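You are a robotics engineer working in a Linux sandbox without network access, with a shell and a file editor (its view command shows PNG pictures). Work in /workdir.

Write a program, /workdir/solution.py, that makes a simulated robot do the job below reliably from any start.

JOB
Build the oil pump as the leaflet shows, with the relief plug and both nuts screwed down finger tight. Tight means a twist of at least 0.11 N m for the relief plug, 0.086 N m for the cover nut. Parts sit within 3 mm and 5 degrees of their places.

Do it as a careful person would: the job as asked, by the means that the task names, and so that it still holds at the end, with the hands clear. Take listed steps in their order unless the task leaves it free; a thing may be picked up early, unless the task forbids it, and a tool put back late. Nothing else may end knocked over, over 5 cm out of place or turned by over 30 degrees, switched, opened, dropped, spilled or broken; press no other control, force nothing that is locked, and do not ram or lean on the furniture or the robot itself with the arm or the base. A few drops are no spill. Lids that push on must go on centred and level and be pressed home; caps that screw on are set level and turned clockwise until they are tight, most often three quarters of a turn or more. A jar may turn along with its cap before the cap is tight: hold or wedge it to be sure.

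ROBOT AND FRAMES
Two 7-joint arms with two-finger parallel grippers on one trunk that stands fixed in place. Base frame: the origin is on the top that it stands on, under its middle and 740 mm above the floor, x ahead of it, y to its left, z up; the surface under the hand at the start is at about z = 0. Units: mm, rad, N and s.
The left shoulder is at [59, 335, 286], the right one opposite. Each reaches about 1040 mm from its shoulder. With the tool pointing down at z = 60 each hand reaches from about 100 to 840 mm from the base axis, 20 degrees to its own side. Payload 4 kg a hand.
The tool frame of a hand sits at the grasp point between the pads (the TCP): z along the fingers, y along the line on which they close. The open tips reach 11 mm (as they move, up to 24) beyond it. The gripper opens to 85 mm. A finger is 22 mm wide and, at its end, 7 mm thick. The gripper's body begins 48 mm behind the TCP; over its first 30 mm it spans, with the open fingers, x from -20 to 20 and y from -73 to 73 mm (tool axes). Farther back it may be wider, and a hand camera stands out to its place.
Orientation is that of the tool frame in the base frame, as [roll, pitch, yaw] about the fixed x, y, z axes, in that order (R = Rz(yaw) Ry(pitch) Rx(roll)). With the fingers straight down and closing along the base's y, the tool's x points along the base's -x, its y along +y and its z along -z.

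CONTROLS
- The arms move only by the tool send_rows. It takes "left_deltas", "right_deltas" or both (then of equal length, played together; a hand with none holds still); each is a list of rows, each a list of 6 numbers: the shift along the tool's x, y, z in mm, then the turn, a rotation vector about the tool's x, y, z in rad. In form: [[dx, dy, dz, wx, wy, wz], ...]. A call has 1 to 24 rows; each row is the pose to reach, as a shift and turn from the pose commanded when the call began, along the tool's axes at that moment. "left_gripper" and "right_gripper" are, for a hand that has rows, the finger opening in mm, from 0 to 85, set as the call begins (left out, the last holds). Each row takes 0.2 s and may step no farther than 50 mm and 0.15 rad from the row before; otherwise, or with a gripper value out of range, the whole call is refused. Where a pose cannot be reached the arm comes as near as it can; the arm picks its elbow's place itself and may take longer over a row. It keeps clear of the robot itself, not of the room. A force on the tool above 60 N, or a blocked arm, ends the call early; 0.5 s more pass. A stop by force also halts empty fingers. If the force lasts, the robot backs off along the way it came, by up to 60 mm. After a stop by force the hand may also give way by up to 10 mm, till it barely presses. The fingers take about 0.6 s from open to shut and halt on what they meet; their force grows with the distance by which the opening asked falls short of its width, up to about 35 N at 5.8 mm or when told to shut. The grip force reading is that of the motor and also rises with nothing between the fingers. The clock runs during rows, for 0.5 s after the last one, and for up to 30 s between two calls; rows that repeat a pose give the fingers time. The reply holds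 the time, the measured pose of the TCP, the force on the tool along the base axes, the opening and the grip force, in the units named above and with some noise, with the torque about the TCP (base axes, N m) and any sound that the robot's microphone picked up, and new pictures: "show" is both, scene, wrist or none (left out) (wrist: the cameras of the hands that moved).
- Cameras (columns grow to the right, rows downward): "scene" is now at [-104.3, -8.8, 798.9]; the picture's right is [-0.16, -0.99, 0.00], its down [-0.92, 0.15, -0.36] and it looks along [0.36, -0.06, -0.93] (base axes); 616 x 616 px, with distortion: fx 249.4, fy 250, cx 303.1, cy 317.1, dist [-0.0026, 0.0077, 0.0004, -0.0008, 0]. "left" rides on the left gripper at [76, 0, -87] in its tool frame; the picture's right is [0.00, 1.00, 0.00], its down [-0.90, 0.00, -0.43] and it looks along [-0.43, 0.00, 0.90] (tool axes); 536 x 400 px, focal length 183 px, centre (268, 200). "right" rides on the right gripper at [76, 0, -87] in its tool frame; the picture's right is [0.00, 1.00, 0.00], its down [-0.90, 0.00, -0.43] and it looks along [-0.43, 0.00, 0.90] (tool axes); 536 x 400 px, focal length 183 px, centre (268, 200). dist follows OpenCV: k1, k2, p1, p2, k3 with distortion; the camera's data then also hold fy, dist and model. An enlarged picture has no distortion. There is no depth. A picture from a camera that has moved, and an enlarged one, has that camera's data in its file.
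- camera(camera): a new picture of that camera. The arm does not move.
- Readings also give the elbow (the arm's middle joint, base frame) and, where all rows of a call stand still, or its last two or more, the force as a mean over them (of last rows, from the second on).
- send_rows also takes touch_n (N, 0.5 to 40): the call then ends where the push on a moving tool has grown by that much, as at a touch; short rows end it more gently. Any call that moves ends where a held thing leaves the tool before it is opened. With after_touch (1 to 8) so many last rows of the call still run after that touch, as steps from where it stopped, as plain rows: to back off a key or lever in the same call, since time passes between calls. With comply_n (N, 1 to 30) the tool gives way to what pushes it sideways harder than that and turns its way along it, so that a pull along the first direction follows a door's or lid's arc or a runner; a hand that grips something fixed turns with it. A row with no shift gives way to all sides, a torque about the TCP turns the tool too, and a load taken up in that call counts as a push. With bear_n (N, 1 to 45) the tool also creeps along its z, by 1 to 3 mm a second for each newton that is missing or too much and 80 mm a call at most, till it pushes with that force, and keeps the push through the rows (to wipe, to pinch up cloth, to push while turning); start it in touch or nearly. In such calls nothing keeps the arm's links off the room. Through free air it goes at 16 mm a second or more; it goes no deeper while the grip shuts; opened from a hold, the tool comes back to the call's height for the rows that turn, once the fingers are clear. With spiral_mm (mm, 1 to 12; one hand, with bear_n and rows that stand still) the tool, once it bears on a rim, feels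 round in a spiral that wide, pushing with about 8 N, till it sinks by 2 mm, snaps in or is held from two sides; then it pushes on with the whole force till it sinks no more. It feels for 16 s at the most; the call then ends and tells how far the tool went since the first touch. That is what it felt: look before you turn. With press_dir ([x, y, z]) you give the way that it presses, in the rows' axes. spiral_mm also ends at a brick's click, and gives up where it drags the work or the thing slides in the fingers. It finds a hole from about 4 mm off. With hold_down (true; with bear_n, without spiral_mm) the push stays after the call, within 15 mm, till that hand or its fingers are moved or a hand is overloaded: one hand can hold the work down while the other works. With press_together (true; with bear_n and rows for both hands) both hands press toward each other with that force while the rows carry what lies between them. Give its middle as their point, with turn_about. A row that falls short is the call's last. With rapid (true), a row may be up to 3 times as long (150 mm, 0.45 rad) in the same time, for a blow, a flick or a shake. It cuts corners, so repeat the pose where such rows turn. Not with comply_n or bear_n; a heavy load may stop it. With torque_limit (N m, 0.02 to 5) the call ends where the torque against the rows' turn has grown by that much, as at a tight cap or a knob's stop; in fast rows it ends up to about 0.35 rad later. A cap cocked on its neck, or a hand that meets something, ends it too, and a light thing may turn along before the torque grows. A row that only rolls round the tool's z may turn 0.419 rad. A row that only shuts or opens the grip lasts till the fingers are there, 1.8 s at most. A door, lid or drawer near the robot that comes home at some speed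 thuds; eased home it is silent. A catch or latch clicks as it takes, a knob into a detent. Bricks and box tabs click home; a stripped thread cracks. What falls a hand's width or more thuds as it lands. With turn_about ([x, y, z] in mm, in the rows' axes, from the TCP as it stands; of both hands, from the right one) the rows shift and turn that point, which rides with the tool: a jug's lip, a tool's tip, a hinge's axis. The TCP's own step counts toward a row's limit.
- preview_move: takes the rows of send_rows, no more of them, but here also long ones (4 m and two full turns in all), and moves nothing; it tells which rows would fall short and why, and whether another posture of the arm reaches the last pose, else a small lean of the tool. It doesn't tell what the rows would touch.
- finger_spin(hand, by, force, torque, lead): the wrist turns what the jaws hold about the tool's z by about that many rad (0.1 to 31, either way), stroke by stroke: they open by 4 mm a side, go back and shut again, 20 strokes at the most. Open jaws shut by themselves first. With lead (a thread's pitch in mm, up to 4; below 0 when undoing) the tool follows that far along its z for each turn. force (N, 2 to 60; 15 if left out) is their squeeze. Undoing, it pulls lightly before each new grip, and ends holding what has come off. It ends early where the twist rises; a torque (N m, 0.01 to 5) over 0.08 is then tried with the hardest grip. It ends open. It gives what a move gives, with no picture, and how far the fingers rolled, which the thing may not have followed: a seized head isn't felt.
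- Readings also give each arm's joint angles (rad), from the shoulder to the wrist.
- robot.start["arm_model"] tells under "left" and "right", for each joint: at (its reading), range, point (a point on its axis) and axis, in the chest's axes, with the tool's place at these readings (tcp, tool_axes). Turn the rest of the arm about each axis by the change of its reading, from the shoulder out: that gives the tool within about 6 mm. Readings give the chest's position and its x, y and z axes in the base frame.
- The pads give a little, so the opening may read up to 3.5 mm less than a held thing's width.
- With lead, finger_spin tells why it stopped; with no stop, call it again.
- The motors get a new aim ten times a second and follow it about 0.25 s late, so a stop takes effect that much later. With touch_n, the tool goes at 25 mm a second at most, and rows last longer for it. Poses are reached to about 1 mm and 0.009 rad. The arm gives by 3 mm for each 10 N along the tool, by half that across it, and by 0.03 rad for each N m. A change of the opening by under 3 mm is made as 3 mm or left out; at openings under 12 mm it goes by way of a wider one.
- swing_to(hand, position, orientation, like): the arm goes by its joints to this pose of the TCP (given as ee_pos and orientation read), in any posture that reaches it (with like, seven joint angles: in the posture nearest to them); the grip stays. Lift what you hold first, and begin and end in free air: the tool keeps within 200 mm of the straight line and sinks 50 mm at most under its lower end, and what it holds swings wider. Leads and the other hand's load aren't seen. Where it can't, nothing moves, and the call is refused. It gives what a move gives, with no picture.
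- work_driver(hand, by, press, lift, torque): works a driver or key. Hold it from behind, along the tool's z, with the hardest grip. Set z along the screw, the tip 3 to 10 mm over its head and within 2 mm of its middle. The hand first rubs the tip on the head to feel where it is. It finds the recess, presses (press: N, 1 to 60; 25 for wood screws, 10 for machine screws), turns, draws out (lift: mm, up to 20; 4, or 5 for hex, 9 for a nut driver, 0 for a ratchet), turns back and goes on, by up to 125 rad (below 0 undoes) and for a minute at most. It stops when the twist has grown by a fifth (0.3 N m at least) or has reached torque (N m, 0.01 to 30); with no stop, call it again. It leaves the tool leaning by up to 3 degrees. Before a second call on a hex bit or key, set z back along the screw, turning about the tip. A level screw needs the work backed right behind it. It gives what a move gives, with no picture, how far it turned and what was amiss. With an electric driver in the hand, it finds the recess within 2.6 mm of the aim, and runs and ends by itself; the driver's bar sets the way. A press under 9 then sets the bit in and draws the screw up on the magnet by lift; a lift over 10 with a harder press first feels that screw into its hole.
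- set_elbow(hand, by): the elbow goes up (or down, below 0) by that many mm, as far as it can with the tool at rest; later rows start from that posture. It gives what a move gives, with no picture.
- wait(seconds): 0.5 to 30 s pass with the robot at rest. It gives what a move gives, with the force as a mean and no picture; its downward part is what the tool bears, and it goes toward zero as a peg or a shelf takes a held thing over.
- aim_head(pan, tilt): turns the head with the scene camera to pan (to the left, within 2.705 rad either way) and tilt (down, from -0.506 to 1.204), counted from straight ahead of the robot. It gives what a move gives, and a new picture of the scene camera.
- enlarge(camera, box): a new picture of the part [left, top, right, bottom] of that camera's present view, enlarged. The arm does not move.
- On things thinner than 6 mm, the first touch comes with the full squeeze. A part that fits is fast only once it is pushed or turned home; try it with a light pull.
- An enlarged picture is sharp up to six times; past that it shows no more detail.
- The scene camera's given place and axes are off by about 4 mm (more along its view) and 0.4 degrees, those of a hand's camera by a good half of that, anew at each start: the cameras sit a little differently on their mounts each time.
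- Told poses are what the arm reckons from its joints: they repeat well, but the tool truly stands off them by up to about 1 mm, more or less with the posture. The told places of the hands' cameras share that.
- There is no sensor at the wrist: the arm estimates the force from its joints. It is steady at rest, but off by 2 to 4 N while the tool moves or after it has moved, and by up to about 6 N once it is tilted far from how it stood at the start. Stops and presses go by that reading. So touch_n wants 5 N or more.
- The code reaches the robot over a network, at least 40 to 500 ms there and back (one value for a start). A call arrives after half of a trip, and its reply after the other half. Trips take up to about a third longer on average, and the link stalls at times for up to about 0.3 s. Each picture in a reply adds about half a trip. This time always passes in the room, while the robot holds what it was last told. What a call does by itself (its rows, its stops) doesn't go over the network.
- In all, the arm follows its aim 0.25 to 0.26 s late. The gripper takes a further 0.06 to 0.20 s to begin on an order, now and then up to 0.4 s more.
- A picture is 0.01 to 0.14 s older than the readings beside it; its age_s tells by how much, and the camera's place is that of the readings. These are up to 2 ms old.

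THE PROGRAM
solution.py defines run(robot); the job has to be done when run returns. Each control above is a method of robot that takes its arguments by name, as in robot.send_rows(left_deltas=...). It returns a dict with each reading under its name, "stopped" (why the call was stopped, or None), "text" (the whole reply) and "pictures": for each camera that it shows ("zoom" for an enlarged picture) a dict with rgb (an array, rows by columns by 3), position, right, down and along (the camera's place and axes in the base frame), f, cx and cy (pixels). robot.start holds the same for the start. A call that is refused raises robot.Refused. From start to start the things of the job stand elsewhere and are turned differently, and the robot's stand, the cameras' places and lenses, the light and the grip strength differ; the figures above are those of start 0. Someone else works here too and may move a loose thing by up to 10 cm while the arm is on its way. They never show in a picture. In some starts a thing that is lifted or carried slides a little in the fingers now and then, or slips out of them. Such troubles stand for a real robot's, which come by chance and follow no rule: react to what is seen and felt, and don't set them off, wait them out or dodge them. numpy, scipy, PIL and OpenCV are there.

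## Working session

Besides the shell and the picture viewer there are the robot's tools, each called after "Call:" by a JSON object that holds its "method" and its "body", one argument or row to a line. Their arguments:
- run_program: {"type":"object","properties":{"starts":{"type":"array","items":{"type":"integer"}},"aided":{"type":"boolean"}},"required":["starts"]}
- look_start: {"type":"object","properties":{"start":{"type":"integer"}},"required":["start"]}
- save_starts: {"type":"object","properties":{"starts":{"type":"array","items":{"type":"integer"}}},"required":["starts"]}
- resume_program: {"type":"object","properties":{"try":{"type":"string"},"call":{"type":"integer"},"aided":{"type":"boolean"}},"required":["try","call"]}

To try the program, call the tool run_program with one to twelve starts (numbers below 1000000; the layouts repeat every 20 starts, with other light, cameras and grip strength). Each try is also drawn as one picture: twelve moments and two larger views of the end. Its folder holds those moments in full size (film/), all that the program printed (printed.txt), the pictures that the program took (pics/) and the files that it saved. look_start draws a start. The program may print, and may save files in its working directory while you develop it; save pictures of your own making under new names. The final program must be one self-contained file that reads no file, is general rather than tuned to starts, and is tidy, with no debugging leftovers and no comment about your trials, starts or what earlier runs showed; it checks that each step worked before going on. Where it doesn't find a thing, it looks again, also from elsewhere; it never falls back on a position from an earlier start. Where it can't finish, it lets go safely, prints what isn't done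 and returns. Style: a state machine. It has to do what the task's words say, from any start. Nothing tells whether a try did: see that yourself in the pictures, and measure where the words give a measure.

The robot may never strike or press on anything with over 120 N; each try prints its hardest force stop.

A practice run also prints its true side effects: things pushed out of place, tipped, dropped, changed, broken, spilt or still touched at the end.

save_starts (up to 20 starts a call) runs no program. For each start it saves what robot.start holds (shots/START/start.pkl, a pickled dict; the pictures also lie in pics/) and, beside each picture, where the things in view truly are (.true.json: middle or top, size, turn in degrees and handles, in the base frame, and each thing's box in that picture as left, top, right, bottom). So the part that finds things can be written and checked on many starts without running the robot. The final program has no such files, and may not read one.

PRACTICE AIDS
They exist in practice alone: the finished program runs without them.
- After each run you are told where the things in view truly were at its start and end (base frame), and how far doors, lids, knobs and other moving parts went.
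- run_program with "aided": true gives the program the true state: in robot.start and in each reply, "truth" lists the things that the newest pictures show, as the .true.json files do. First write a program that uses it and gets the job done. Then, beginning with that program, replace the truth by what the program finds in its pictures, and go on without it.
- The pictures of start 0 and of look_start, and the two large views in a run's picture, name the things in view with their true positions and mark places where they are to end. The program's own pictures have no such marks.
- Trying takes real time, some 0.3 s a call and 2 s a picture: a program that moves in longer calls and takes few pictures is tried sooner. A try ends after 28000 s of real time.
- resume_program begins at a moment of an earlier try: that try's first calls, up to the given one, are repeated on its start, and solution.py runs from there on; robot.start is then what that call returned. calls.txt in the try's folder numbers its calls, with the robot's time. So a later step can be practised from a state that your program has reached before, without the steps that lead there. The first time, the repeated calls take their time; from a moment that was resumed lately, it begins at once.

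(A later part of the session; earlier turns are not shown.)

View /workdir/dev/v.png

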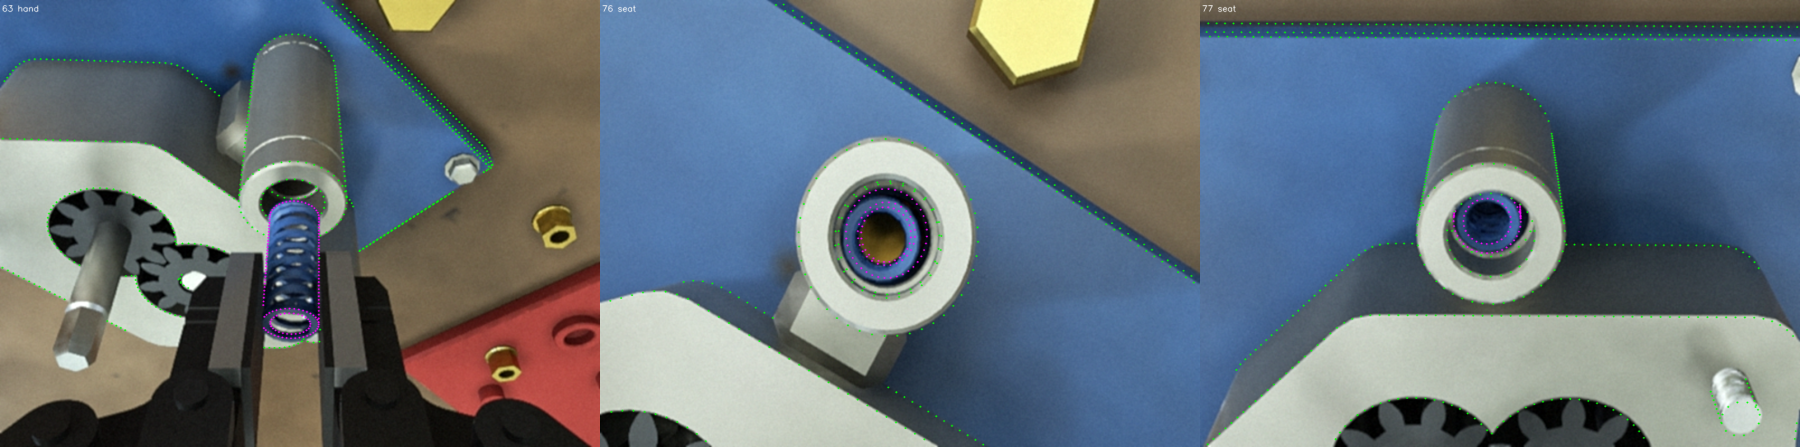

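```bash
cd /workdir && wc -l src/*.py dev/hook.py && cat src/00_head.py src/10_geom.py src/20_shapes.py src/25_things.py
```

```text
    16 src/00_head.py
    92 src/10_geom.py
   194 src/20_shapes.py
    66 src/25_things.py
   151 src/30_view.py
   124 src/35_fit.py
    66 src/40_find.py
    99 src/42_parts.py
    48 src/45_gripper.py
    81 src/48_bench.py
   276 src/50_hand.py
   293 src/60_plan.py
    39 src/65_close.py
   426 src/70_job.py
   132 dev/hook.py
  2103 total
"""Builds the oil pump: drive gear, idler gear, plunger, spring, plug, cover, two nuts.

Things are found by colour and then measured by fitting their known shapes to the edges in
several pictures. Units are mm, rad and N; a pose is a 4 x 4 matrix.
"""
import itertools
import re
from dataclasses import dataclass, field
from enum import Enum, auto
from functools import cached_property, lru_cache
from typing import Iterator

import cv2
import numpy as np
from scipy.spatial.transform import Rotation

# ----------------------------------------------------------------------------- geometry

UP = np.array([0.0, 0.0, 1.0])
TURN = 2 * np.pi


def unit(v):
    v = np.asarray(v, float)
    return v / (np.linalg.norm(v, axis=-1, keepdims=True) + 1e-12)


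def cross(a, b):
    return np.array([a[1] * b[2] - a[2] * b[1], a[2] * b[0] - a[0] * b[2], a[0] * b[1] - a[1] * b[0]])


def rot(vector):
    return cv2.Rodrigues(np.asarray(vector, float))[0]


def rotvec(matrix):
    return Rotation.from_matrix(matrix).as_rotvec()


def pose(position=(0, 0, 0), rotation=None):
    out = np.eye(4)
    out[:3, 3] = position
    if rotation is not None:
        out[:3, :3] = rotation
    return out


def inverse(T):
    return pose(-T[:3, :3].T @ T[:3, 3], T[:3, :3].T)


def apply(T, points):
    return np.asarray(points, float) @ T[:3, :3].T + T[:3, 3]


def nudge(T, six):
    """T shifted by six[:3] and turned by six[3:] about its origin, in the outer axes."""
    return pose(T[:3, 3] + six[:3], rot(six[3:]) @ T[:3, :3])


def about(point, vector):
    """The motion that turns about a point."""
    R = rot(vector)
    return pose(point - R @ point, R)


def shifted(T, offset):
    return pose(T[:3, 3] + offset, T[:3, :3])


def heading(v):
    return float(np.arctan2(v[1], v[0]))


def level(angle):
    return np.array([np.cos(angle), np.sin(angle), 0.0])


def wrap(angle, period=TURN):
    return (angle + period / 2) % period - period / 2


def angle_between(a, b):
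    return float(np.arctan2(np.linalg.norm(cross(a, b)), np.dot(a, b)))


def swing(a, b):
    """The shortest turn that takes direction a to direction b, as a rotation vector."""
    return unit(cross(a, b)) * angle_between(a, b)


def cheapest_first(options, judge, enough=25):
    """Yields results by their whole cost. Options are (cost, option); judge gives (further cost, result) or None."""
    good = []
    for cost, option in sorted(options, key=lambda entry: entry[0]):
        while good and (good[0][0] <= cost or len(good) >= enough):
            yield good.pop(0)
        verdict = judge(option)
        if verdict:
            good = sorted(good + [(cost + verdict[0], verdict[1])], key=lambda entry: entry[0])
    yield from good


def spread(a, b):
    """Distance in the plane of the bench."""
    return float(np.linalg.norm(np.asarray(a)[:2] - np.asarray(b)[:2]))


# ----------------------------------------------------------------------------- shapes

def regular(corners):
    """A regular polygon with its flats at distance 1 and a corner on the x axis."""
    a = np.arange(corners) * TURN / corners
    return np.c_[np.cos(a), np.sin(a)] / np.cos(np.pi / corners)


def rectangle(half_x, half_y):
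    return np.array([[half_x, half_y], [-half_x, half_y], [-half_x, -half_y], [half_x, -half_y]], float)


def rounded(centres, radius):
    points = np.concatenate([np.asarray(c) + radius * regular(48) for c in centres])
    return cv2.convexHull(points.astype(np.float32))[:, 0].astype(float)


def toothed(flank, teeth):
    tooth = np.array([(x, -y) for x, y in flank] + list(flank[::-1]))
    return np.concatenate([tooth @ rot(UP * TURN * k / teeth)[:2, :2].T for k in range(teeth)])


class Prism:
    """An outline (None: the unit circle) drawn up along z through a profile of (z, scale)."""

    def __init__(self, outline, profile, at=(0, 0), hole=False, drawn=True):
        self.round = outline is None
        self.outline = regular(72) * np.cos(np.pi / 72) if self.round else np.asarray(outline, float)
        self.z, self.scale = np.array(profile, float).T
        self.at, self.hole, self.drawn = np.array(at, float), hole, drawn
        dense = np.concatenate([np.linspace(a, b, 200, endpoint=False) for a, b in self.sides()])
        angles = np.arctan2(dense[:, 1], dense[:, 0])
        self.reach = np.interp(np.linspace(-np.pi, np.pi, 5761), angles, np.hypot(*dense.T), period=TURN)
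        hull = cv2.convexHull((self.outline * self.scale.max()).astype(np.float32))[:, 0]
        self.normals = unit(np.roll(hull, -1, 0) - hull) @ [[0, -1], [1, 0]]
        self.offsets = np.sum(self.normals * hull, axis=1)

    def sides(self):
        return zip(self.outline, np.roll(self.outline, -1, 0))

    def contains(self, points):
        out = np.zeros(len(points), bool)
        near = np.flatnonzero((points[:, 2] > self.z[0]) & (points[:, 2] < self.z[-1]))
        x, y = (points[near, :2] - self.at).T
        limit = np.interp(points[near, 2], self.z, self.scale)
        if not self.round:
            limit = limit * self.reach[np.rint((np.arctan2(y, x) + np.pi) * 5760 / TURN).astype(int)]
        out[near] = x * x + y * y < limit * limit
        return out

    def distance(self, points):
        """A lower bound of each point's distance from its hull, below 0 inside."""
        xy = points[:, :2] - self.at
        side = np.hypot(*xy.T) - self.scale.max() if self.round else (xy @ self.normals.T - self.offsets).max(1)
        return np.maximum(side, np.maximum(self.z[0] - points[:, 2], points[:, 2] - self.z[-1]))

    def ring(self, level_index):
        xy = self.at + self.outline * self.scale[level_index]
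        return np.c_[xy, np.full(len(xy), self.z[level_index])]

    def creases(self, gap):
        """Points and directions along its rings and upright corners."""
        points, along = [], []
        for k in range(len(self.z)):
            ring = self.ring(k)
            step = np.roll(ring, -1, 0) - ring
            ends = np.r_[0, np.cumsum(np.linalg.norm(step, axis=1))]
            count = max(12, int(ends[-1] / gap))
            s = (np.arange(count) + 0.5) * ends[-1] / count
            i = np.searchsorted(ends, s) - 1
            points.append(ring[i] + unit(step[i]) * (s - ends[i])[:, None])
            along.append(unit(step[i]))
        step = unit(np.roll(self.outline, -1, 0) - self.outline)
        sharp = np.sum(step * np.roll(step, 1, 0), axis=1) < 0.6
        for k in range(len(self.z) - 1):
            for a, b in zip(self.ring(k)[sharp], self.ring(k + 1)[sharp]):
                points.append(line_points(a, b, gap))
                along.append(np.tile(unit(b - a), (len(points[-1]), 1)))
        return np.concatenate(points), np.concatenate(along)

    def limbs(self, eye, gap):
        """Points and directions along the two lines where a round side turns away from the eye."""
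        to_eye = eye[:2] - self.at
        points, along = [np.zeros((0, 3))], [np.zeros((0, 3))]
        for k in range(len(self.z) - 1):
            if self.scale[k] >= np.hypot(*to_eye):
                continue
            for side in (-1, 1):
                out = level(heading(to_eye) + side * np.arccos(self.scale[k] / np.hypot(*to_eye)))[:2]
                a, b = (np.r_[self.at + out * self.scale[j], self.z[j]] for j in (k, k + 1))
                points.append(line_points(a, b, gap))
                along.append(np.tile(unit(b - a), (len(points[-1]), 1)))
        return np.concatenate(points), np.concatenate(along)


def line_points(a, b, gap):
    count = int(np.linalg.norm(b - a) / gap)
    return a + (b - a) * ((np.arange(count) + 0.5) / max(count, 1))[:, None]


class Shape:
    """A rigid thing made of prisms; a later prism adds to or cuts from the earlier ones."""

    def __init__(self, prisms, gap=1.0):
        self.prisms, self.gap = prisms, gap
        points, along = map(np.concatenate, zip(*[p.creases(gap) for p in prisms if p.drawn]))
        a = unit(np.cross(along, [0.31, 0.17, 0.93]))
        b = np.cross(along, a)
        angles = np.arange(24) * TURN / 24
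        filled = np.mean([self.contains(points + 0.25 * gap * (a * np.cos(t) + b * np.sin(t))) for t in angles], axis=0)
        keep = (filled > 0.03) & (filled < 0.97) & (abs(filled - 0.5) > 0.06)
        self.points, self.along = points[keep], along[keep]
        self.corners = np.concatenate([p.ring(k) for p in prisms if not p.hole for k in range(len(p.z))])
        self.low, self.high = self.corners.min(0), self.corners.max(0)
        self.middle = (self.low + self.high) / 2
        self.radius = float(np.linalg.norm(self.corners - self.middle, axis=1).max())

    def contains(self, points):
        out = np.zeros(len(points), bool)
        for prism in self.prisms:
            out[prism.contains(points)] = not prism.hole
        return out

    def distance(self, points, far):
        """A lower bound of each point's distance from it; beyond far, only its box counts."""
        out = np.maximum(self.low - points, points - self.high).max(1)
        near = out < far
        if near.any():
            out[near] = np.min([p.distance(points[near]) for p in self.prisms if not p.hole], axis=0)
        return out

    def hides(self, points, eye):
        """Which points it hides from the eye; all in its own frame."""
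        way = unit(eye - points) + 1e-9
        bounds = np.sort([(self.low - points) / way, (self.high - points) / way], axis=0)
        enter, leave = np.maximum(bounds[0].max(1), 0.5), bounds[1].min(1)
        crossing = np.flatnonzero(enter < leave)
        depths = enter[crossing, None] + (leave - enter)[crossing, None] * np.linspace(0.01, 0.99, 24) ** 1.7
        rays = points[crossing, None] + way[crossing, None] * depths[..., None]
        out = np.zeros(len(points), bool)
        out[crossing] = self.contains(rays.reshape(-1, 3)).reshape(depths.shape).any(1)
        return out

    def edges(self, eye):
        """The points and directions of the edges that show from the eye; all in its own frame."""
        limbs = [p.limbs(eye, self.gap) for p in self.prisms if p.round and p.drawn and not p.hole]
        points = np.concatenate([self.points] + [p for p, _ in limbs])
        along = np.concatenate([self.along] + [t for _, t in limbs])
        keep = ~self.hides(points + 0.05 * unit(eye - points), eye)
        return points[keep], along[keep]


@dataclass(eq=False)
class Body:
    """A shape at a place."""
    shape: Shape
    pose: np.ndarray

    @property
    def middle(self):
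        return apply(self.pose, self.shape.middle)

    @property
    def axis(self):
        return self.pose[:3, 2]

    @property
    def lowest(self):
        return float(apply(self.pose, self.shape.corners)[:, 2].min())

    def at(self, T):
        return Body(self.shape, T)

    def distance(self, points, far=40.0):
        return self.shape.distance(apply(inverse(self.pose), points), far)

    def hides(self, points, eye):
        back = inverse(self.pose)
        return self.shape.hides(apply(back, points), apply(back, eye))

    def edges(self, eye, others=()):
        points, along = self.shape.edges(apply(inverse(self.pose), eye))
        points, along = apply(self.pose, points), along @ self.pose[:3, :3].T
        for other in others:
            shown = ~other.hides(points, eye)
            points, along = points[shown], along[shown]
        return points, along

    def pieces(self):
        """The corners of each of its solid prisms."""
        return [apply(self.pose, np.concatenate([p.ring(k) for k in range(len(p.z))]))
                for p in self.shape.prisms if not p.hole]


def cylinder(radius, z0, z1, at=(0, 0), **options):
    return Prism(None, [(z0, radius), (z1, radius)], at, **options)


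def slab(half_x, half_y, height, at=(0, 0)):
    return Prism(rectangle(half_x, half_y), [(0, 1), (height - 1, 1), (height, 0.988)], at)


HEXAGON = regular(6)
TEETH = toothed([(12.75, 2.25), (14.2, 2.5), (15.7, 2.6), (17.2, 2.23), (18.6, 1.59), (19.95, 0.6)], 10)
PITCH = TURN / 10
FLANGE = rounded([(s * x, s * y) for s in (1, -1) for x, y in ((55.6, 27.6), (55.6, 1.4), (25, -27.6))], 12.5)

# The pump's frame lies on the bench: x from the drive gear to the idler, y toward the relief tower.
DRIVE_AT, IDLER_AT, TOWER_AT, STUDS_AT = (-17, 0), (17, 0), (0, 66), ((52, 24), (-52, -24))
HOLDER_TOP, PLATE_TOP, BODY_TOP, TOWER_TOP, STUD_TOP = 10.0, 12.0, 57.0, 79.0, 73.0
PLATE = slab(85.1, 72, PLATE_TOP, (0, 19))
PUMP = Shape([PLATE,
              Prism(FLANGE, [(PLATE_TOP, 1), (BODY_TOP, 1)]),
              cylinder(20.3, 32, BODY_TOP, DRIVE_AT, hole=True),
              cylinder(20.3, 32, BODY_TOP, IDLER_AT, hole=True),
              cylinder(6.15, 18, 32, DRIVE_AT, hole=True),
              Prism(None, [(31, 5.95), (54.7, 5.95), (55.5, 5.15)], IDLER_AT),
              *[cylinder(4, 40, STUD_TOP, at) for at in STUDS_AT],
              cylinder(14, PLATE_TOP, TOWER_TOP, TOWER_AT),
              cylinder(8.3, 68, TOWER_TOP, TOWER_AT, hole=True),
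              cylinder(7.3, 18, 68, TOWER_AT, hole=True, drawn=False),
              Prism(rectangle(11, 8), [(PLATE_TOP, 1), (44, 1)], (0, 46), drawn=False),
              Prism(rectangle(12, 5), [(20, 1), (46, 1)], (0, -44), drawn=False),
              *[cylinder(7, PLATE_TOP, 19, (x, y), drawn=False) for x in (-76, 76) for y in (-44, 82)]], gap=2.0)
RELIEF_HOLDER = Shape([slab(85, 60, 10),
                       *[piece for x, outer, top in ((-55, 12, 15), (0, 11.5, 22), (55, 13, 22))
                         for piece in (cylinder(outer, 9, top, (x, 30)),
                                       cylinder(outer - 4.5, 10, top, (x, 30), hole=True))],
                       *[cylinder(r, 9, top, (x, -30)) for x in (-30, 30) for r, top in ((7, 13), (3.5, 19))]], gap=2.0)
GEAR_HOLDER = Shape([slab(85, 55, 10), cylinder(12.5, 9, 15, (-41, 0)), cylinder(5.3, 9, 24, (-41, 0)),
                     cylinder(11, 9, 26, (45, 0)), cylinder(6.5, 10, 26, (45, 0), hole=True)], gap=2.0)
# The leaflet is a board that leans back over its foot; its frame has z along the ridge and y up.
LEAFLET = Shape([Prism([(64.5, -88), (64.5, 177), (-128.5, -88)], [(-210, 1), (210, 1)], (32, 88))], gap=6.0)
LEAFLET_UP = np.array([[0.0, 0.0, 1.0], [1.0, 0.0, 0.0], [0.0, 1.0, 0.0]])


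class Kind(Shape):
    """A kind of part. It looks the same after a turn by period about its axis (0: after any turn)."""

    def __init__(self, name, colour, period, prisms, two_ended=False, gap=1.0):
        super().__init__(prisms, gap)
        self.name, self.colour, self.period, self.two_ended = name, colour, period, two_ended


DRIVE = Kind("drive gear", "grey", PITCH,
             [Prism(None, [(0, 5.3), (0.7, 6), (71.3, 6), (72, 5.3)]), Prism(TEETH, [(14, 1), (39, 1)]),
              Prism(HEXAGON, [(71, 4.5), (85, 4.5), (86, 3.95)], drawn=False)])
IDLER = Kind("idler gear", "grey", PITCH, [Prism(TEETH, [(0, 1), (25, 1)]), cylinder(6.13, 0, 25, hole=True)], True)
PLUNGER = Kind("relief plunger", "brass", 0, [Prism(None, [(0, 6), (1, 7), (19, 7), (20, 6)])], True)
SPRING = Kind("relief spring", "blue", 0, [cylinder(6.5, 0, 32), cylinder(4.6, 0, 32, hole=True)], True)
PLUG = Kind("relief plug", "brass", TURN / 6, [cylinder(8, 0, 9), Prism(HEXAGON, [(8.7, 11), (19.5, 11), (20.8, 10)])])
COVER = Kind("pump cover", "grey", TURN,
             [Prism(FLANGE, [(0, 1), (8, 1)]), cylinder(13, 7, 28, DRIVE_AT), cylinder(6.3, 0, 28, DRIVE_AT, hole=True),
              *[cylinder(4.4, 0, 8, at, hole=True) for at in STUDS_AT],
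              Prism(rectangle(19, 2.3), [(7, 1), (14, 1)], (15, 0), drawn=False)], gap=1.5)
NUT = Kind("cover nut", "brass", TURN / 6,
           [cylinder(8.4, 0, 1.7), Prism(HEXAGON, [(1, 6.55), (12, 6.55)]), cylinder(4.2, 0, 12, hole=True)], gap=0.7)
KINDS = (DRIVE, IDLER, PLUNGER, SPRING, PLUG, COVER, NUT)
```

```bash
cd /workdir && cat src/70_job.py
```

```text
# ----------------------------------------------------------------------------- the job

HEAD_AIMS = ((0.0, 1.1), (0.45, 1.0), (-0.45, 1.0))
MOST_TROUBLES = 10  # for one step
TWISTS = {IDLER: 0.12, COVER: 0.03}  # how far these are turned to and fro to find the teeth or the studs


class State(Enum):
    START = auto()
    SURVEY = auto()
    MAP = auto()
    CALIBRATE = auto()
    FIND = auto()
    SEARCH = auto()
    CHOOSE = auto()
    GRASP = auto()
    CARRY = auto()
    SET_DOWN = auto()
    SEAT = auto()
    SCREW = auto()
    CHECK = auto()
    RECOVER = auto()
    FINISH = auto()
    END = auto()


class Job:
    """The state machine. Each state is the method of its name, and returns the next state."""

    def __init__(self, robot):
        self.robot = robot
        self.hands = [Hand(robot, side) for side in ("left", "right")]
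        self.hand = None  # the hand at work; any other is parked
        self.scene = Camera(robot, "scene")
        self.bench = Bench([hand.shoulder for hand in self.hands])
        self.steps = list(STEPS)  # those that are still to do
        self.head_aims = itertools.cycle(HEAD_AIMS)
        self.overview = []  # the newest views of the scene camera: a wide one, then enlarged ones
        self.spots = []  # where a part may be
        self.searches = []  # places to look over from above; None for a new survey
        self.plan = self.target = None
        self.unreachable = []  # grasps that the arm could not get to, as (hand, pose)
        self.at_seat = False  # whether the part of this step was last known to be at its seat
        self.troubles = 0

    @property
    def step(self):
        return self.steps[0]

    def run(self, state=State.START):
        while state is not State.END:
            if self.troubles > MOST_TROUBLES:
                state = State.FINISH
            try:
                state = getattr(self, state.name.lower())()
            except (Trouble, self.robot.Refused) as trouble:
                self.note_trouble(trouble)
                state = State.END if state is State.FINISH else State.RECOVER
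        undone = ", ".join(step.kind.name for step in self.steps)
        print(f"Not done: {undone}." if undone else "The pump is built.")

    # ------------------------------------------------------------------------- getting to know the bench

    def start(self):
        for hand in self.hands:
            hand.move(at_height(hand.aim, 400))
        for hand in sorted(self.hands, key=lambda hand: -abs(hand.at[1, 3])):
            hand.swing_to(hand.parking)
        return State.SURVEY

    def survey(self):
        """Takes pictures of the whole bench, with the arms out of the way."""
        self.use(None)
        pan, tilt = next(self.head_aims)
        place = camera_pose(self.robot.aim_head(pan=pan, tilt=tilt)["pictures"]["scene"])
        arms = [piece for hand in self.hands for piece in hand.outline()]
        arms += [piece for body in self.bench.robot for piece in body.pieces()]
        wide = self.scene.enlarge(place, np.array([330.0, 0, 0]), 800, arms)
        self.scene.learn_bench(wide, lattice((150, 500, 0), 10) + [270, 0, 0])
        if not self.bench.pump:
            quality, pump = find_pump(wide)
            if quality < 0.3:
                raise Trouble("the pump is not in view")
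            self.bench.pump = pump
        middles = [apply(self.bench.pump.pose, [x, y, 0]) for x in (-320, 20, 360) for y in (-100, 220)]
        self.overview = [wide] + [self.scene.enlarge(place, middle, 225, arms) for middle in middles]
        return State.MAP

    def map(self):
        """Finds what stands round the pump in the pictures of the survey."""
        bench, (wide, *tiles) = self.bench, self.overview
        bench.leaflet = find_leaflet(wide, bench.pump)[1] or bench.leaflet
        bench.holders = find_holders(tiles, bench.pump.middle, [body for body in (bench.pump, bench.leaflet) if body])
        bench.take_in(wide)
        if not all(hand.calibrated for hand in self.hands):
            return State.CALIBRATE
        self.note_spots(tiles)
        return State.FIND

    def calibrate(self):
        """Measures the pump with each hand's camera, which tells how that camera and the scene camera sit."""
        bench = self.bench
        for hand in [hand for hand in self.hands if not hand.calibrated]:
            middle = ball(apply(bench.pump.pose, [0, 10, 45]))
            views = self.views_of(middle, 90, 4, hand, distance=110, without=bench.pump)
            bare = grown(bench.bare, -4) & (np.linalg.norm(bench.cells - bench.pump.middle, axis=2) < 300)
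            hand.camera.learn_bench(hand.look(bench.pump.middle, 400), bench.cells[bare])
            pump = calibrate(bench.pump, views)
            if support(pump, views) < 0.5:
                raise Trouble(f"the {hand.side} camera does not make out the pump")
            if any(other.calibrated for other in self.hands):
                hand.bias = pump.middle - bench.pump.middle
                hand.aim = hand.at = shifted(hand.at, -hand.bias)
            else:
                told = self.overview[0].told
                self.scene.correction = inverse(told) @ pump.pose @ inverse(bench.pump.pose) @ told
                fit(pump, self.overview[1:], (4, 3, 2, 1.5, 1), FIXED, camera_doubt=HEAD_DOUBT)
                bench.pump = pump
            hand.calibrated = True
        self.search_round(bench.pump.middle)
        return State.MAP

    # ------------------------------------------------------------------------- finding the parts

    def find(self):
        """Looks closely at the likeliest spot, till all parts that are still needed are known."""
        bench, missing = self.bench, self.missing()
        self.spots = [spot for spot in self.spots if set(spot.kinds) & missing and not bench.accounts_for(spot.middle)]
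        if not self.spots:
            return State.SEARCH if missing else State.CHOOSE
        spot = max(self.spots, key=self.promise)
        self.spots = [other for other in self.spots if other.kinds != spot.kinds or spread(other.middle, spot.middle) > 14]
        radius = max(kind.radius for kind in spot.kinds) + spot.reach + 8
        part = recognise(spot, self.views_of(ball(spot.middle), radius, 3), bench)
        if part:
            bench.parts = [other for other in bench.parts if spread(other.middle, part.middle) > 8] + [part]
            if bench.risk(part.middle + lattice((120, 120, 0), 20)):
                bench.take_in(self.hand.look(part.middle, 400))
        return State.FIND

    def search(self):
        """Looks over another piece of the bench for the parts that are missing."""
        if not self.searches:
            return State.CHOOSE if any(part.shape is self.step.kind for part in self.bench.parts) else State.FINISH
        place = self.searches.pop(0)
        if place is None:
            return State.SURVEY
        if isinstance(place, Spot):
            self.spots.append(place)
        else:
            self.note_spots(self.views_of(ball(place), 150, 1, distance=200, slant=0.0))
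        return State.FIND

    def missing(self):
        known = [part.shape for part in self.bench.parts]
        needed = [step.kind for step in self.steps]
        return {kind for kind in needed if known.count(kind) < needed.count(kind)}

    def promise(self, spot):
        """The cover comes first, since its pieces look like gears; then likely spots near the hand."""
        return (COVER in spot.kinds) + spot.merit - (spread(spot.middle, self.hand.at[:3, 3]) / 2000 if self.hand else 0)

    def note_spots(self, views):
        self.spots += [spot for view in views for spot in spots_in(view, self.bench, self.missing())]

    def search_round(self, point, first=()):
        """Sets out the search: some places, then all round the pump, the nearest to a point first."""
        pump = self.bench.pump
        plate = [Spot((SPRING,), apply(pump.pose, [x, 62, 28]), 1.0, 36.0) for x in (-48, 48)]
        places = [place for place in lattice((340, 510, 0), 170) + pump.middle * [1, 1, 0]
                  if place[0] > 60 and spread(place, pump.middle) < 540]
        places.sort(key=lambda place: spread(place, point))
        self.searches = [*first, None, *plate, *places, None]

    # ------------------------------------------------------------------------- moving a part

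    def choose(self):
        """Chooses the hand, the grip and the place for the next move of a part."""
        bench, step = self.bench, self.step
        upright = bench.pump.pose @ pose([*step.at, 95], downward(0))
        seaters = [hand for hand in self.hands if not step.lead or hand.strain(upright, any_roll=True) < 1]
        ranked = [(hand, float(hand is not self.hand)) for hand in self.hands]

        def untried(plan):
            return not any(hand is plan.hand and apart(T, plan.grasp) < 45 for hand, T in self.unreachable)

        options = []
        for part in [part for part in bench.parts if part.shape is step.kind]:
            entries = plans_for(ranked, seaters, bench, part, step)
            options += itertools.islice((entry for entry in entries if untried(entry[1])), 1)
        if not options:
            bench.parts = [part for part in bench.parts if part.shape is not step.kind]
            raise Trouble(f"there is no way to take the {step.kind.name}")
        self.plan = min(options, key=lambda entry: entry[0])[1]
        return State.GRASP

    def grasp(self):
        """Makes sure that the part is still there, and takes it."""
        bench, plan, hand, name = self.bench, self.plan, self.plan.hand, self.step.kind.name
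        self.use(hand)
        if not travel(hand, bench, backed(plan.grasp, HOVER), plan.opening, then=[plan.grasp]):
            self.unreachable.append((hand, plan.grasp))
            return State.CHOOSE
        bench.parts.remove(plan.part)
        expected = plan.part.middle
        view = hand.look(expected, plan.part.shape.radius + 12)
        quality, plan.part = best_fit([plan.part], [view], CLOSE, RESTING, bench.near(expected, 80))
        if quality < 0.45 or spread(plan.part.middle, expected) > 2.0:
            raise Trouble(f"the {name} is not where it was")
        near = backed(plan.grasp, HOVER - 10)
        if hand.follow([near] + hand.path(near, plan.grasp, 10), rest=3, touch_n=8):
            raise Trouble(f"the fingers met something on their way to the {name}")
        aside = (inverse(plan.grasp) @ hand.at)[:3, 3] * [1, 0, 1]
        hand.set_fingers(0)
        if not -4.0 < hand.width - plan.grip.width < 2.5:
            hand.set_fingers(plan.opening)
            raise Trouble(f"the fingers did not close on the {name}")
        hand.load = plan.part.at(shifted(inverse(plan.grip.tool), -aside))
        on_thread = self.step.lead and plan.seats and self.step.entered(plan.part, bench.pump)
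        return State.SCREW if on_thread else State.CARRY

    def carry(self):
        """Takes the part to just over its seat, or over the place where it is to be put down."""
        hand, self.at_seat = self.hand, False
        for _, self.target in itertools.islice(self.plan.targets, 8):
            over = at_height(self.target, self.step.hover) if self.plan.seats else shifted(self.target, 15 * UP)
            end = at_height(self.target, self.step.let_go) if self.plan.seats else self.target
            to_tool = inverse(hand.load.pose)
            if travel(hand, self.bench, over @ to_tool, then=[end @ to_tool]):
                return State.SEAT if self.plan.seats else State.SET_DOWN
        self.unreachable.append((hand, self.plan.grasp))
        raise Trouble(f"there is no way to carry the {self.step.kind.name} on")

    def set_down(self):
        """Puts the part down on the bench, to be taken anew."""
        hand, part = self.hand, self.plan.part.at(self.target)
        self.look_at_load(hand.held.middle)
        hand.bring(shifted(self.target, 0.3 * UP), 5)
        if hand.held.lowest > part.lowest + 8:
            raise Trouble(f"something is in the way under the {part.shape.name}")
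        self.let_go()
        self.spots.append(Spot((part.shape,), part.middle, 2.0, 16.0))
        self.search_round(part.middle, [part.middle])
        return State.FIND

    # ------------------------------------------------------------------------- fitting a part

    def seat(self):
        """Lowers the part into its seat; a threaded one is given its first turn."""
        hand, step = self.hand, self.step
        for _ in range(3):
            hand.move(at_height(self.line_up(), step.entry + 2.5) @ inverse(hand.load.pose), 8, rest=2)
            self.at_seat = True
            entered = self.start_thread() if step.lead else self.insert()
            if entered or not hand.holding:
                break
            hand.move(shifted(hand.aim, UP * (step.hover - hand.held.pose[2, 3])), 10, rest=3)
        else:
            raise Trouble(f"the {step.kind.name} does not go in")
        if step.lead and hand.holding:
            return State.SCREW
        self.let_go()
        return State.CHECK

    def line_up(self):
        """Measures the part and the pump in one picture and brings them in line. Returns the part's pose at home."""
        hand, bench, step = self.hand, self.bench, self.step
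        for _ in range(3):
            view = self.look_at_load(at_height(self.target, step.rim)[:3, 3])
            pump = fit(bench.pump, [view], (1.5, 1.0, 0.6), NEARLY_FIXED, [hand.held] + bench.seated, self.target)
            home = pump.pose @ inverse(bench.pump.pose) @ self.target
            over = at_height(home, step.hover)
            if apart(hand.held.pose, over) < 5:
                break
            hand.move(over @ inverse(hand.load.pose), 10, rest=3)
        return home

    def look_at_load(self, point):
        """A view of the load and of a point under it. Notes how the load sits in the fingers."""
        hand, held = self.hand, self.hand.held
        view = hand.look((held.middle + point) / 2, max(held.shape.radius + 20, 55))
        quality, held = find_in_hand(hand, view, self.bench.near(point, 80))
        if not hand.holding:
            raise Trouble(f"the {held.shape.name} has left the fingers")
        if quality > 0.35:
            hand.load = held.at(inverse(hand.at) @ held.pose)
        return view

    def insert(self):
        """Pushes the part down as far as the fingers can follow, feeling for the way if it meets an edge."""
        hand, step = self.hand, self.step

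        def push():
            way = hand.held.pose[2, 3] - step.let_go
            if way > 0 and hand.holding:
                hand.press([hand.aim] * min(int(way / 3) + 6, 24))
            return hand.held.pose[2, 3] < step.inside or not hand.holding

        if push():
            return True
        if step.kind in TWISTS:
            axis = apply(hand.held.pose, [*HANDLES[step.kind][0].at, 0])
            hand.press([about(axis, UP * TWISTS[step.kind] * np.sin(t)) @ hand.aim for t in np.linspace(0, TURN, 21)])
            if push():
                return True
        hand.press([hand.aim] * 3, spiral_mm=3)
        return push()

    def start_thread(self):
        """Sets the part on its thread, turns it half round and tries it with a light pull."""
        hand = self.hand
        hand.press([hand.aim] * 5)
        hand.press([hand.aim @ pose(rotation=rot(UP * turn)) for turn in np.linspace(0.25, 3.5, 14)])
        set_on = hand.aim
        hand.move(shifted(set_on, 4 * UP), 2, rest=1)
        caught = hand.at[2, 3] - set_on[2, 3] < 1.8
        if caught:
            hand.send([shifted(hand.aim, -4 * UP)])
            hand.aim = hand.at
        return caught

    def screw(self):
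        """Turns the part till it is tight. If it binds too high up, it is undone and set on anew."""
        hand, step = self.hand, self.step
        while hand.held.pose[2, 3] > step.home - 4:
            height = hand.at[2, 3]
            if hand.spin(24.0, step.lead, step.torque):
                break
            if hand.at[2, 3] > height - 0.5:
                raise Trouble(f"the {step.kind.name} does not go down")
        else:
            self.let_go()
            raise Trouble(f"the {step.kind.name} does not get tight")
        self.let_go()
        return State.CHECK

    def check(self):
        """Looks whether the part is home."""
        bench, step, self.at_seat = self.bench, self.step, False
        part = Body(step.kind, at_height(self.target, step.home))
        upper = apply(part.pose, step.kind.points[step.kind.points[:, 2] > step.kind.middle[2]][::5])
        others, radius = bench.things(), step.kind.radius + 12
        bench.seated.append(part.at(at_height(self.target, step.entry)))
        try:
            if step.kind in (PLUNGER, SPRING):
                views = self.views_of(upper, radius, 1, self.hand, without=bench.seated[-1], slant=0.0)
                views += self.views_of(ball(bench.seated[-1].pose[:3, 3]), radius, 1, self.hand, without=bench.seated[-1])
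            else:
                views = self.views_of(upper, radius, 2, self.hand, without=bench.seated[-1])
        finally:
            bench.seated.pop()
        quality, part = find_in_seat(step, part.pose, views, others)
        if quality < 0.3:
            raise Trouble(f"the {step.kind.name} is not in its seat")
        if part.pose[2, 3] > step.home + 2.5:
            self.note_trouble(f"the {step.kind.name} is not home")
            bench.parts.append(part)
            self.at_seat = True
            return State.CHOOSE
        bench.seated.append(part)
        self.steps.pop(0)
        self.troubles, self.unreachable = 0, []
        return State.FIND if self.steps else State.FINISH

    # ------------------------------------------------------------------------- when things go wrong, and the end

    def recover(self):
        """Puts a part that is still held back where it was; else draws back and looks for it."""
        hand = self.hand
        if not all(hand.calibrated for hand in self.hands):
            return State.SURVEY
        if hand and hand.holding:
            self.plan.seats, self.plan.targets = False, iter([(0.0, self.plan.part.pose)])
            return State.CARRY
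        if hand:
            hand.load = None
            hand.move(backed(hand.aim, HOVER), 15)
            self.search_round(hand.at[:3, 3], [hand.at[:3, 3] * [1, 1, 0]])
        return State.CHECK if self.at_seat else State.FIND

    def finish(self):
        """Sets down what is still held, and parks the hands."""
        if self.hand and self.hand.holding:
            held = self.hand.held
            self.hand.bring(shifted(held.pose, -UP * held.lowest), 10)
            self.let_go()
        self.use(None)
        return State.END

    # ------------------------------------------------------------------------- shared by the states

    def note_trouble(self, trouble):
        print(f"Trouble: {trouble}")
        self.troubles += 1

    def use(self, hand):
        """Parks the hand at work, unless it is the one that is wanted."""
        last, self.hand = self.hand, hand
        if last and last is not hand and not travel(last, self.bench, last.parking):
            last.move(at_height(last.aim, 400))
            last.swing_to(last.parking)

    def let_go(self):
        hand = self.hand
        hand.set_fingers(self.plan.grip.width + RELEASE)
        hand.load = None
        hand.move(backed(hand.aim, HOVER), 15)

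    def views_of(self, points, radius, count, hand=None, **options):
        """Views of some points from different sides, by a given hand or else by the one that is best placed."""
        def ease(hand):
            return next(viewpoints(hand, self.bench, points, **options), (np.inf,))[0] + (hand is not self.hand)

        self.use(hand or min(self.hands, key=ease))
        views = []
        for _ in range(count):
            choices = itertools.islice(viewpoints(self.hand, self.bench, points, views, **options), 0, 40, 5)
            if any(travel(self.hand, self.bench, T, 85.0) for _, T in choices):
                views.append(self.hand.look(points.mean(0), radius))
        if not views:
            raise Trouble("no hand gets a view of the place")
        return views


def run(robot):
    Job(robot).run()
```

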